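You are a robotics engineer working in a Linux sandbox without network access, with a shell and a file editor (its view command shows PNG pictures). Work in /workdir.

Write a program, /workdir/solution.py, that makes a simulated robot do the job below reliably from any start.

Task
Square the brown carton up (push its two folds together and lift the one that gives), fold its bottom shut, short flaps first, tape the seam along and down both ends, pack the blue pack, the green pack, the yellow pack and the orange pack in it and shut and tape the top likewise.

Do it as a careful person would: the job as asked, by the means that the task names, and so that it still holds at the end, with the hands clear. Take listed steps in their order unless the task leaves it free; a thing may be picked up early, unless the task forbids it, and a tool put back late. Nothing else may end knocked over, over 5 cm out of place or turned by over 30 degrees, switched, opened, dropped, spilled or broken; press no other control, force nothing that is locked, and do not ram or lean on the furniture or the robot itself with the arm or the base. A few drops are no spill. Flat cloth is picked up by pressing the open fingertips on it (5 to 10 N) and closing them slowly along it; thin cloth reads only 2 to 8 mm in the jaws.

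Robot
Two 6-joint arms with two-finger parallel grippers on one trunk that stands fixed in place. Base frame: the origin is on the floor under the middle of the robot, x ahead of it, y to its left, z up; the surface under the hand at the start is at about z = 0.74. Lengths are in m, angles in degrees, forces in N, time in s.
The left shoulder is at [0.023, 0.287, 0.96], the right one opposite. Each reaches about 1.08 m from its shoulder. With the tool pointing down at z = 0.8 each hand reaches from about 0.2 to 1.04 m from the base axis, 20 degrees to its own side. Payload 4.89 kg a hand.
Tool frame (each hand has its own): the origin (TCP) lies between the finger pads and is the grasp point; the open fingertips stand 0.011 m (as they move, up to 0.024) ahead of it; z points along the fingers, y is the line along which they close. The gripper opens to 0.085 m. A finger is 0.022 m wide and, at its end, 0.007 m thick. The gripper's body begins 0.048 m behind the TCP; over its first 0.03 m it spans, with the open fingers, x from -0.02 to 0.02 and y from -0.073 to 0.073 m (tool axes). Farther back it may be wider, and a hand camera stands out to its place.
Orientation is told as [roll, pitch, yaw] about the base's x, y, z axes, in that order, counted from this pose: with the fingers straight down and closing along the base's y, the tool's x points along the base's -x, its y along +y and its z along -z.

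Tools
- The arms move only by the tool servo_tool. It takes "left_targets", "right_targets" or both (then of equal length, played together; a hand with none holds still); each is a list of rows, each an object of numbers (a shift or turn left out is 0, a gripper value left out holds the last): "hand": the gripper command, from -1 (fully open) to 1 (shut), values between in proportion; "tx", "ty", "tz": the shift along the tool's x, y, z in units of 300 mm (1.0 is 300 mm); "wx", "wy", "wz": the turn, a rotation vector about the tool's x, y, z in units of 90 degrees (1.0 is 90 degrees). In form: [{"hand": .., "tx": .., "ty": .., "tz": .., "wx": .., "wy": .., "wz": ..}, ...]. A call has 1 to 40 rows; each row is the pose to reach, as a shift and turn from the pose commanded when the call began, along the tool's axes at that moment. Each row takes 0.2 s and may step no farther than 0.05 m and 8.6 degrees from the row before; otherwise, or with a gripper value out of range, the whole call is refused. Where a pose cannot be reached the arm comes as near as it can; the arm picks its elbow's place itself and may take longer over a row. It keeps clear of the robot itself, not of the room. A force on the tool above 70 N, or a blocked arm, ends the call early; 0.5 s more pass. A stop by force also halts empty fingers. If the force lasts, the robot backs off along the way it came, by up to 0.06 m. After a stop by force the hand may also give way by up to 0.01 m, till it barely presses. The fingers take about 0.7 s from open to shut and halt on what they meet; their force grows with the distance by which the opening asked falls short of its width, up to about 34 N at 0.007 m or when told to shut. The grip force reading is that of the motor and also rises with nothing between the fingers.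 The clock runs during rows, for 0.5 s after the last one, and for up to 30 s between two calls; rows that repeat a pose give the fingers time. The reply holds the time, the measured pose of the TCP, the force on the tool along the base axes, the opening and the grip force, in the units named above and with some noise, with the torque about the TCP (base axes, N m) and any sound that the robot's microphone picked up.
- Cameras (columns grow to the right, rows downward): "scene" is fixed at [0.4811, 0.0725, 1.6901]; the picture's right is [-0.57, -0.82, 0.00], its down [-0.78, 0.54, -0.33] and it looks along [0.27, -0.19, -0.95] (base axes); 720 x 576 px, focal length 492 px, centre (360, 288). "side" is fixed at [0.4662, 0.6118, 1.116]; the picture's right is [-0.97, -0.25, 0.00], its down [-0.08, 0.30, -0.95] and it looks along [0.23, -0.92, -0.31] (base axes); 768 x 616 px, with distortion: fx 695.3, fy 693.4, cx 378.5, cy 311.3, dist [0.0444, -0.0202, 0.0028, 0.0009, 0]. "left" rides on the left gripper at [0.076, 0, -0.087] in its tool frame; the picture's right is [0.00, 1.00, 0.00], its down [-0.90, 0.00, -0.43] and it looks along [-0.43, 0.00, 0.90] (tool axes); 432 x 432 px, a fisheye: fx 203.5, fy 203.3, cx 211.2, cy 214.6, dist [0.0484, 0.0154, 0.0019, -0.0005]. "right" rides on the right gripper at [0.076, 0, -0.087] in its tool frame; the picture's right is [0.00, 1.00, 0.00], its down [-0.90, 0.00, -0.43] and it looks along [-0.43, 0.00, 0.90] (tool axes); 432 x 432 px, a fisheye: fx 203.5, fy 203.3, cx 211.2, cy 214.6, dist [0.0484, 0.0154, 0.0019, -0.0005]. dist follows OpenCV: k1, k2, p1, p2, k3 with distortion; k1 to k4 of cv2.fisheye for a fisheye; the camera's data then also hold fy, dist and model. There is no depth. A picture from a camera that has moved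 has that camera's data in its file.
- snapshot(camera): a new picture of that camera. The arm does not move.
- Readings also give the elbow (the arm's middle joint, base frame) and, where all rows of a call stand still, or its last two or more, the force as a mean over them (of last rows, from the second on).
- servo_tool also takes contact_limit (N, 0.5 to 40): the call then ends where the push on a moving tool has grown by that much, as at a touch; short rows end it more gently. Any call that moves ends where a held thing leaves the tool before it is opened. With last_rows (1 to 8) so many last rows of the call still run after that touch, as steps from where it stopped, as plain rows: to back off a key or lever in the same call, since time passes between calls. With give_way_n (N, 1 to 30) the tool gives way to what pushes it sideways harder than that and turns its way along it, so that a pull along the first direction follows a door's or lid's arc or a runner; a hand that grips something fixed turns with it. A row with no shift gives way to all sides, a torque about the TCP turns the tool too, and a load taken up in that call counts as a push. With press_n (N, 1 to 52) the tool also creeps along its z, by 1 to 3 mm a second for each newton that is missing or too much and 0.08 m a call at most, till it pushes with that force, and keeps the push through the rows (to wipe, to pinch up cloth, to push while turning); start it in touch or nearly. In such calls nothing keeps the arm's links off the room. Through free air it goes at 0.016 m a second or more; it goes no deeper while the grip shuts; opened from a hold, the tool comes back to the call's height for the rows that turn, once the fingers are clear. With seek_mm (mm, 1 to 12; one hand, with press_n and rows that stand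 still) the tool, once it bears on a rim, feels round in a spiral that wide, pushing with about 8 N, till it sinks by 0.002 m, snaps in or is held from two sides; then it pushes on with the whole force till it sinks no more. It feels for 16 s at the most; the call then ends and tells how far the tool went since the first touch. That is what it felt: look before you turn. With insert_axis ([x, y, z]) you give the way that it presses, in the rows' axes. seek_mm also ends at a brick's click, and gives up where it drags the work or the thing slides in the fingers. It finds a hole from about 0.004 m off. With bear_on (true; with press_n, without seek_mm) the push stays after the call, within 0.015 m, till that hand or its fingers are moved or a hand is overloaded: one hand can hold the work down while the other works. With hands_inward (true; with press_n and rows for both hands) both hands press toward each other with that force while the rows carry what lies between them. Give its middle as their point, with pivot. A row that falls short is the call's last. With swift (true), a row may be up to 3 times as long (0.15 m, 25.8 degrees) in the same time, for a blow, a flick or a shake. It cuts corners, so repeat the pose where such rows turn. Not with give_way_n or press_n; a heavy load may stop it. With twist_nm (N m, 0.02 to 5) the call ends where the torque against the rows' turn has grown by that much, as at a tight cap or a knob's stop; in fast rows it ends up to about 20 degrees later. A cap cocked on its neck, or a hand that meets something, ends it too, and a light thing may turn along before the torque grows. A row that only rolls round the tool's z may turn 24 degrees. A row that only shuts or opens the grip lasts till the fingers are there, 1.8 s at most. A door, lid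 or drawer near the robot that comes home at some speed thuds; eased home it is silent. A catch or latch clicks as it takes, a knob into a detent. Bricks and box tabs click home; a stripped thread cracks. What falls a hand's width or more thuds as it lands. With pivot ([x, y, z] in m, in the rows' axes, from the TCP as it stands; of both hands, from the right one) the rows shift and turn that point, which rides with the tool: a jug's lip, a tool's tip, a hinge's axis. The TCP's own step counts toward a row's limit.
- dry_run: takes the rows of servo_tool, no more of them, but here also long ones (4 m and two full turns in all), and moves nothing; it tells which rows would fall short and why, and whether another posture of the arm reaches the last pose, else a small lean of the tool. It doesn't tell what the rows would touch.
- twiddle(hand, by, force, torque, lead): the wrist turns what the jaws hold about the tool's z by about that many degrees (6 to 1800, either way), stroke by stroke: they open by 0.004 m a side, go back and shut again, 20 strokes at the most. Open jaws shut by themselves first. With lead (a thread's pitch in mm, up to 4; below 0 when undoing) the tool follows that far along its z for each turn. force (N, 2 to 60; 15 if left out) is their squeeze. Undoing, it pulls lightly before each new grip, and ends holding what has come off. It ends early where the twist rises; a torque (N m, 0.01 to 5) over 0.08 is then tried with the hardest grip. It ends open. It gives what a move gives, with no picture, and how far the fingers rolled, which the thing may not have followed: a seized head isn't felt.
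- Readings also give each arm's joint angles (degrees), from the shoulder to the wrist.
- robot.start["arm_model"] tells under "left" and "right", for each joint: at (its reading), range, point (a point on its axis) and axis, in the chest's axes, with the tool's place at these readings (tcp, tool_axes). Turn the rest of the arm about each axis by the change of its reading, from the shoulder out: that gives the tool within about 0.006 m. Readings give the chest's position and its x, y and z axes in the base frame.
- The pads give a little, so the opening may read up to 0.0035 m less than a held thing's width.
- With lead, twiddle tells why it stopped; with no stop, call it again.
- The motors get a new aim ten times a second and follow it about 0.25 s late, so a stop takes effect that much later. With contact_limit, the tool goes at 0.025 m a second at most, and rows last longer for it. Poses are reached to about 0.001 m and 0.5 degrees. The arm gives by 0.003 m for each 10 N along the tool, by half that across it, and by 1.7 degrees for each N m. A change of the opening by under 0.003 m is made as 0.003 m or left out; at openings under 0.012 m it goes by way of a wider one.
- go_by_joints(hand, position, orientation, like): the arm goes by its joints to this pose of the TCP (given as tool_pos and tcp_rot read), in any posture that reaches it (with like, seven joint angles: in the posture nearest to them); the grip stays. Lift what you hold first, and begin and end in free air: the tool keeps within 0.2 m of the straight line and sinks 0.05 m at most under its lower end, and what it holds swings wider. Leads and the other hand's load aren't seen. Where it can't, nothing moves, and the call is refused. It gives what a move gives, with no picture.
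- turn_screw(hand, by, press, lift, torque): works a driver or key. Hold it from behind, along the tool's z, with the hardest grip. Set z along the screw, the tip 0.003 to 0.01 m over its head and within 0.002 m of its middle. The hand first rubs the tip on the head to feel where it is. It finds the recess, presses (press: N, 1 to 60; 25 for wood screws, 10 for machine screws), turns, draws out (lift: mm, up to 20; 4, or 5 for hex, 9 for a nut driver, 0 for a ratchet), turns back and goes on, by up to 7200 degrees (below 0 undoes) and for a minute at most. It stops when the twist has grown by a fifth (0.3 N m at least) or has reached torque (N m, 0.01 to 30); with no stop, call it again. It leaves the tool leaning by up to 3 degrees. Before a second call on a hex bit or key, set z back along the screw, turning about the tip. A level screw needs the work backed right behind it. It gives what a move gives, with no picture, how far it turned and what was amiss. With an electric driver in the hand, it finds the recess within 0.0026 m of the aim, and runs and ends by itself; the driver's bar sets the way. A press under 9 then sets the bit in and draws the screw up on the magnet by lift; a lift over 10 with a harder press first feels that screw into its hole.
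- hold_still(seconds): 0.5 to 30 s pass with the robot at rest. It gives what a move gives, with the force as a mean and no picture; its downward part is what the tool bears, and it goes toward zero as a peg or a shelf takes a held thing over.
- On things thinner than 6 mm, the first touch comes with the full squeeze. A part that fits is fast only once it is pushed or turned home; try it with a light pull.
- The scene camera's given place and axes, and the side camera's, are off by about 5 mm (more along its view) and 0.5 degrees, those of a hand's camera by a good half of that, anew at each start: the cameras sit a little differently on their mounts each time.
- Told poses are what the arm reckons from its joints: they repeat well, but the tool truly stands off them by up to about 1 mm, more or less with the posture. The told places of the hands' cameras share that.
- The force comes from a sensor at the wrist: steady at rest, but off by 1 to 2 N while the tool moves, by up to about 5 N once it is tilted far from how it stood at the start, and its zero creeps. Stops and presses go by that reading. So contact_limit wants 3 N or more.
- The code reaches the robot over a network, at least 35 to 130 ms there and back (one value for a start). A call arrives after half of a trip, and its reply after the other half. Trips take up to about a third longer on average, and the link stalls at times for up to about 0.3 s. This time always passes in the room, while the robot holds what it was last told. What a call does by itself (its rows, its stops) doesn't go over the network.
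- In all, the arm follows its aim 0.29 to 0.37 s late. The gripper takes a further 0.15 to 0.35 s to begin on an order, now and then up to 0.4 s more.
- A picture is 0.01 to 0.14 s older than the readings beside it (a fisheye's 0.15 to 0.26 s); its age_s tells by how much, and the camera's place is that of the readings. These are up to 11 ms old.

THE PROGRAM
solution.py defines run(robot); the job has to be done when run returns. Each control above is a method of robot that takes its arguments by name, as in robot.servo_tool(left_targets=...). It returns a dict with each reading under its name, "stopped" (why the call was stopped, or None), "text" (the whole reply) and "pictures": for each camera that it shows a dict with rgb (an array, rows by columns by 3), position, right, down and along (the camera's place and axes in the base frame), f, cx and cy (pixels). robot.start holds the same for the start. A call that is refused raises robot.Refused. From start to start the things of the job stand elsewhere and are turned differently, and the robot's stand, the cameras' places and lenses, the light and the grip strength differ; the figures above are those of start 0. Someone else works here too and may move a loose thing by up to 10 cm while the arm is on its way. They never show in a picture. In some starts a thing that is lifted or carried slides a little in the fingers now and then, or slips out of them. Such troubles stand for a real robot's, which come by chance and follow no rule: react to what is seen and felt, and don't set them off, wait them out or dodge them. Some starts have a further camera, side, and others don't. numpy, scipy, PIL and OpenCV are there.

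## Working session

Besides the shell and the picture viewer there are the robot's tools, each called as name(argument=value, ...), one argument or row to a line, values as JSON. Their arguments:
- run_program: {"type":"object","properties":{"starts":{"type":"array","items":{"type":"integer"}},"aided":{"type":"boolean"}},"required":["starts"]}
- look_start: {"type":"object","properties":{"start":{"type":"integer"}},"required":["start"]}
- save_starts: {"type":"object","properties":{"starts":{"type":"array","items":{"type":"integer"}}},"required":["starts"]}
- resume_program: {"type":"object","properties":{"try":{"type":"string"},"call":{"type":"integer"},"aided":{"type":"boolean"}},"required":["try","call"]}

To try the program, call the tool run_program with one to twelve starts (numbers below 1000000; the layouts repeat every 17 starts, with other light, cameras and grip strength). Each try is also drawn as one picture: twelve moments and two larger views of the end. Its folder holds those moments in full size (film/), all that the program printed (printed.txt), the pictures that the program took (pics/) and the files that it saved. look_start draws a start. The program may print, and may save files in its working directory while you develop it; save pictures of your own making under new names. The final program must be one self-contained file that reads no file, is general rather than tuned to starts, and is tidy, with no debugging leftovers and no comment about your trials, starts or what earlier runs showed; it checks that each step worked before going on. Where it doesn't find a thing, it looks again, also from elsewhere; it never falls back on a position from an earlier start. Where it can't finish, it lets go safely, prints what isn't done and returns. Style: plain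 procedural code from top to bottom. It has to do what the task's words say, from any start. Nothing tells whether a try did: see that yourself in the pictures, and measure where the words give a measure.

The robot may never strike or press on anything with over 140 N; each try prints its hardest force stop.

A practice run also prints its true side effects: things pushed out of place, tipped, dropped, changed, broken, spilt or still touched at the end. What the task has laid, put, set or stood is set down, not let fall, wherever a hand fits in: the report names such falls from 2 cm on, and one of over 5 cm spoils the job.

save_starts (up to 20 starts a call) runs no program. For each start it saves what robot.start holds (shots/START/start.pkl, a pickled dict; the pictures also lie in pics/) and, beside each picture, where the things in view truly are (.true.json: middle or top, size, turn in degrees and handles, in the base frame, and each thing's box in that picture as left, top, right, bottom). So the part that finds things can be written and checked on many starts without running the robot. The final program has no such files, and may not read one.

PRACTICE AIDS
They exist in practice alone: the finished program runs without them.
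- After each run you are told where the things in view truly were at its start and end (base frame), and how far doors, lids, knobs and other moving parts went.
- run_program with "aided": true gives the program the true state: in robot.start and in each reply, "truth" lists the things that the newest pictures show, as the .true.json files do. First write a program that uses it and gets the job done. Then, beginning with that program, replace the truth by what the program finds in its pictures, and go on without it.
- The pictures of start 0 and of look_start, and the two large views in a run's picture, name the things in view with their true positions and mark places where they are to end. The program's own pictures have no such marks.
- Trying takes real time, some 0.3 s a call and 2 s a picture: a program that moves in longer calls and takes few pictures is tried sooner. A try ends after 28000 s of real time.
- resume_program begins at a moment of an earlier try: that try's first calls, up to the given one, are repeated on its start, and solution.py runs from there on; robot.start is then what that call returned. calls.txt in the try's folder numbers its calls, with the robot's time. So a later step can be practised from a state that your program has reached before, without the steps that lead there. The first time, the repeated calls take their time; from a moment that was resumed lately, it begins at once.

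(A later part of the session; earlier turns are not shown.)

View /tmp/b.png

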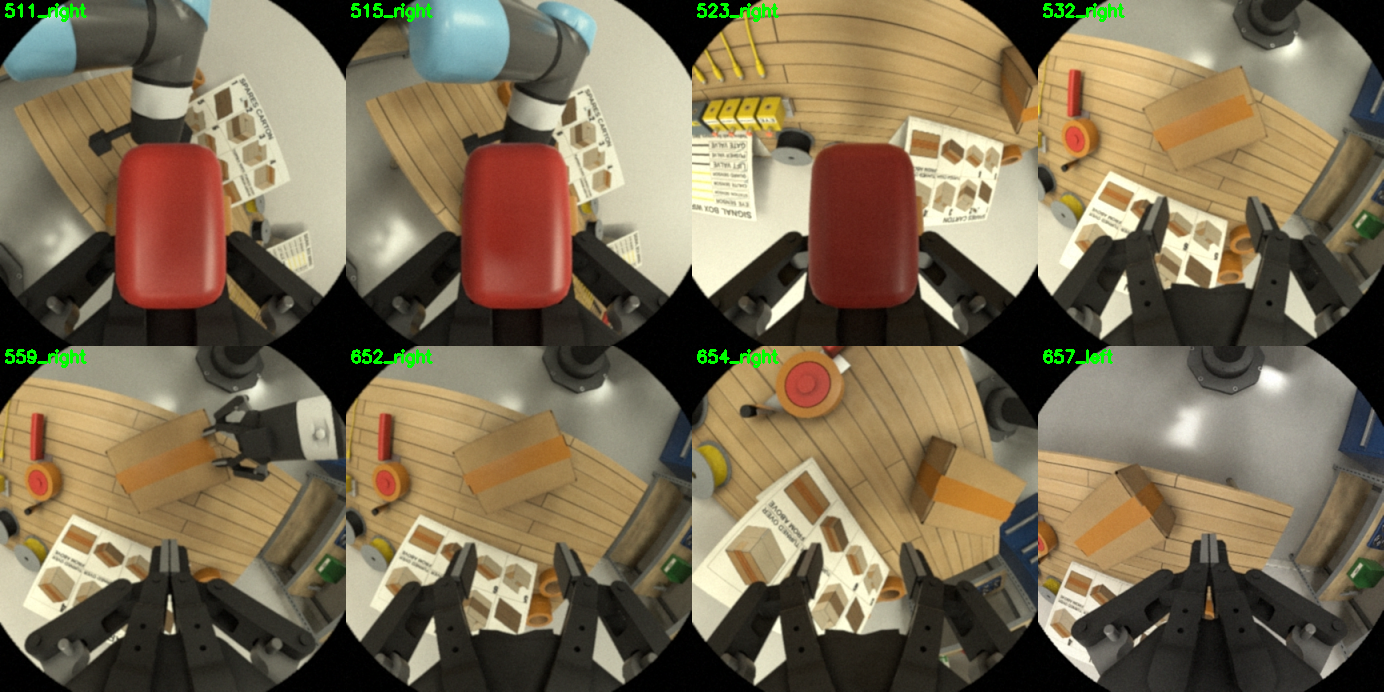

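View /tmp/a1.png

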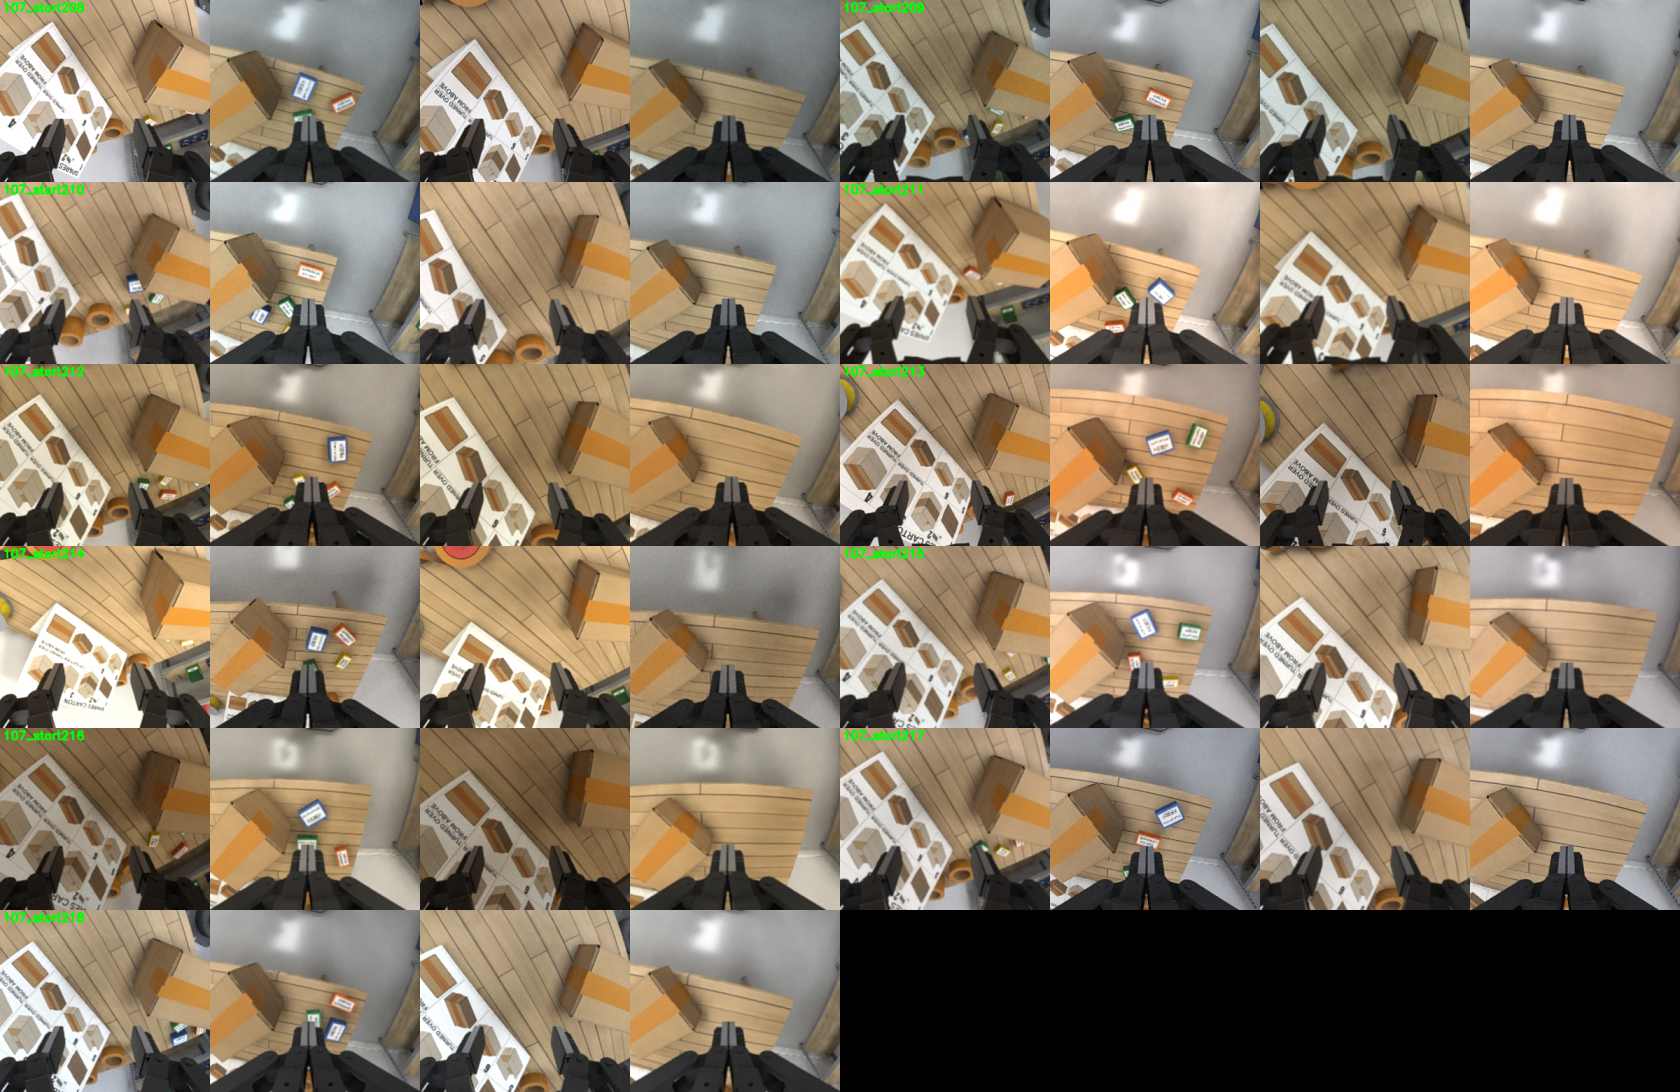

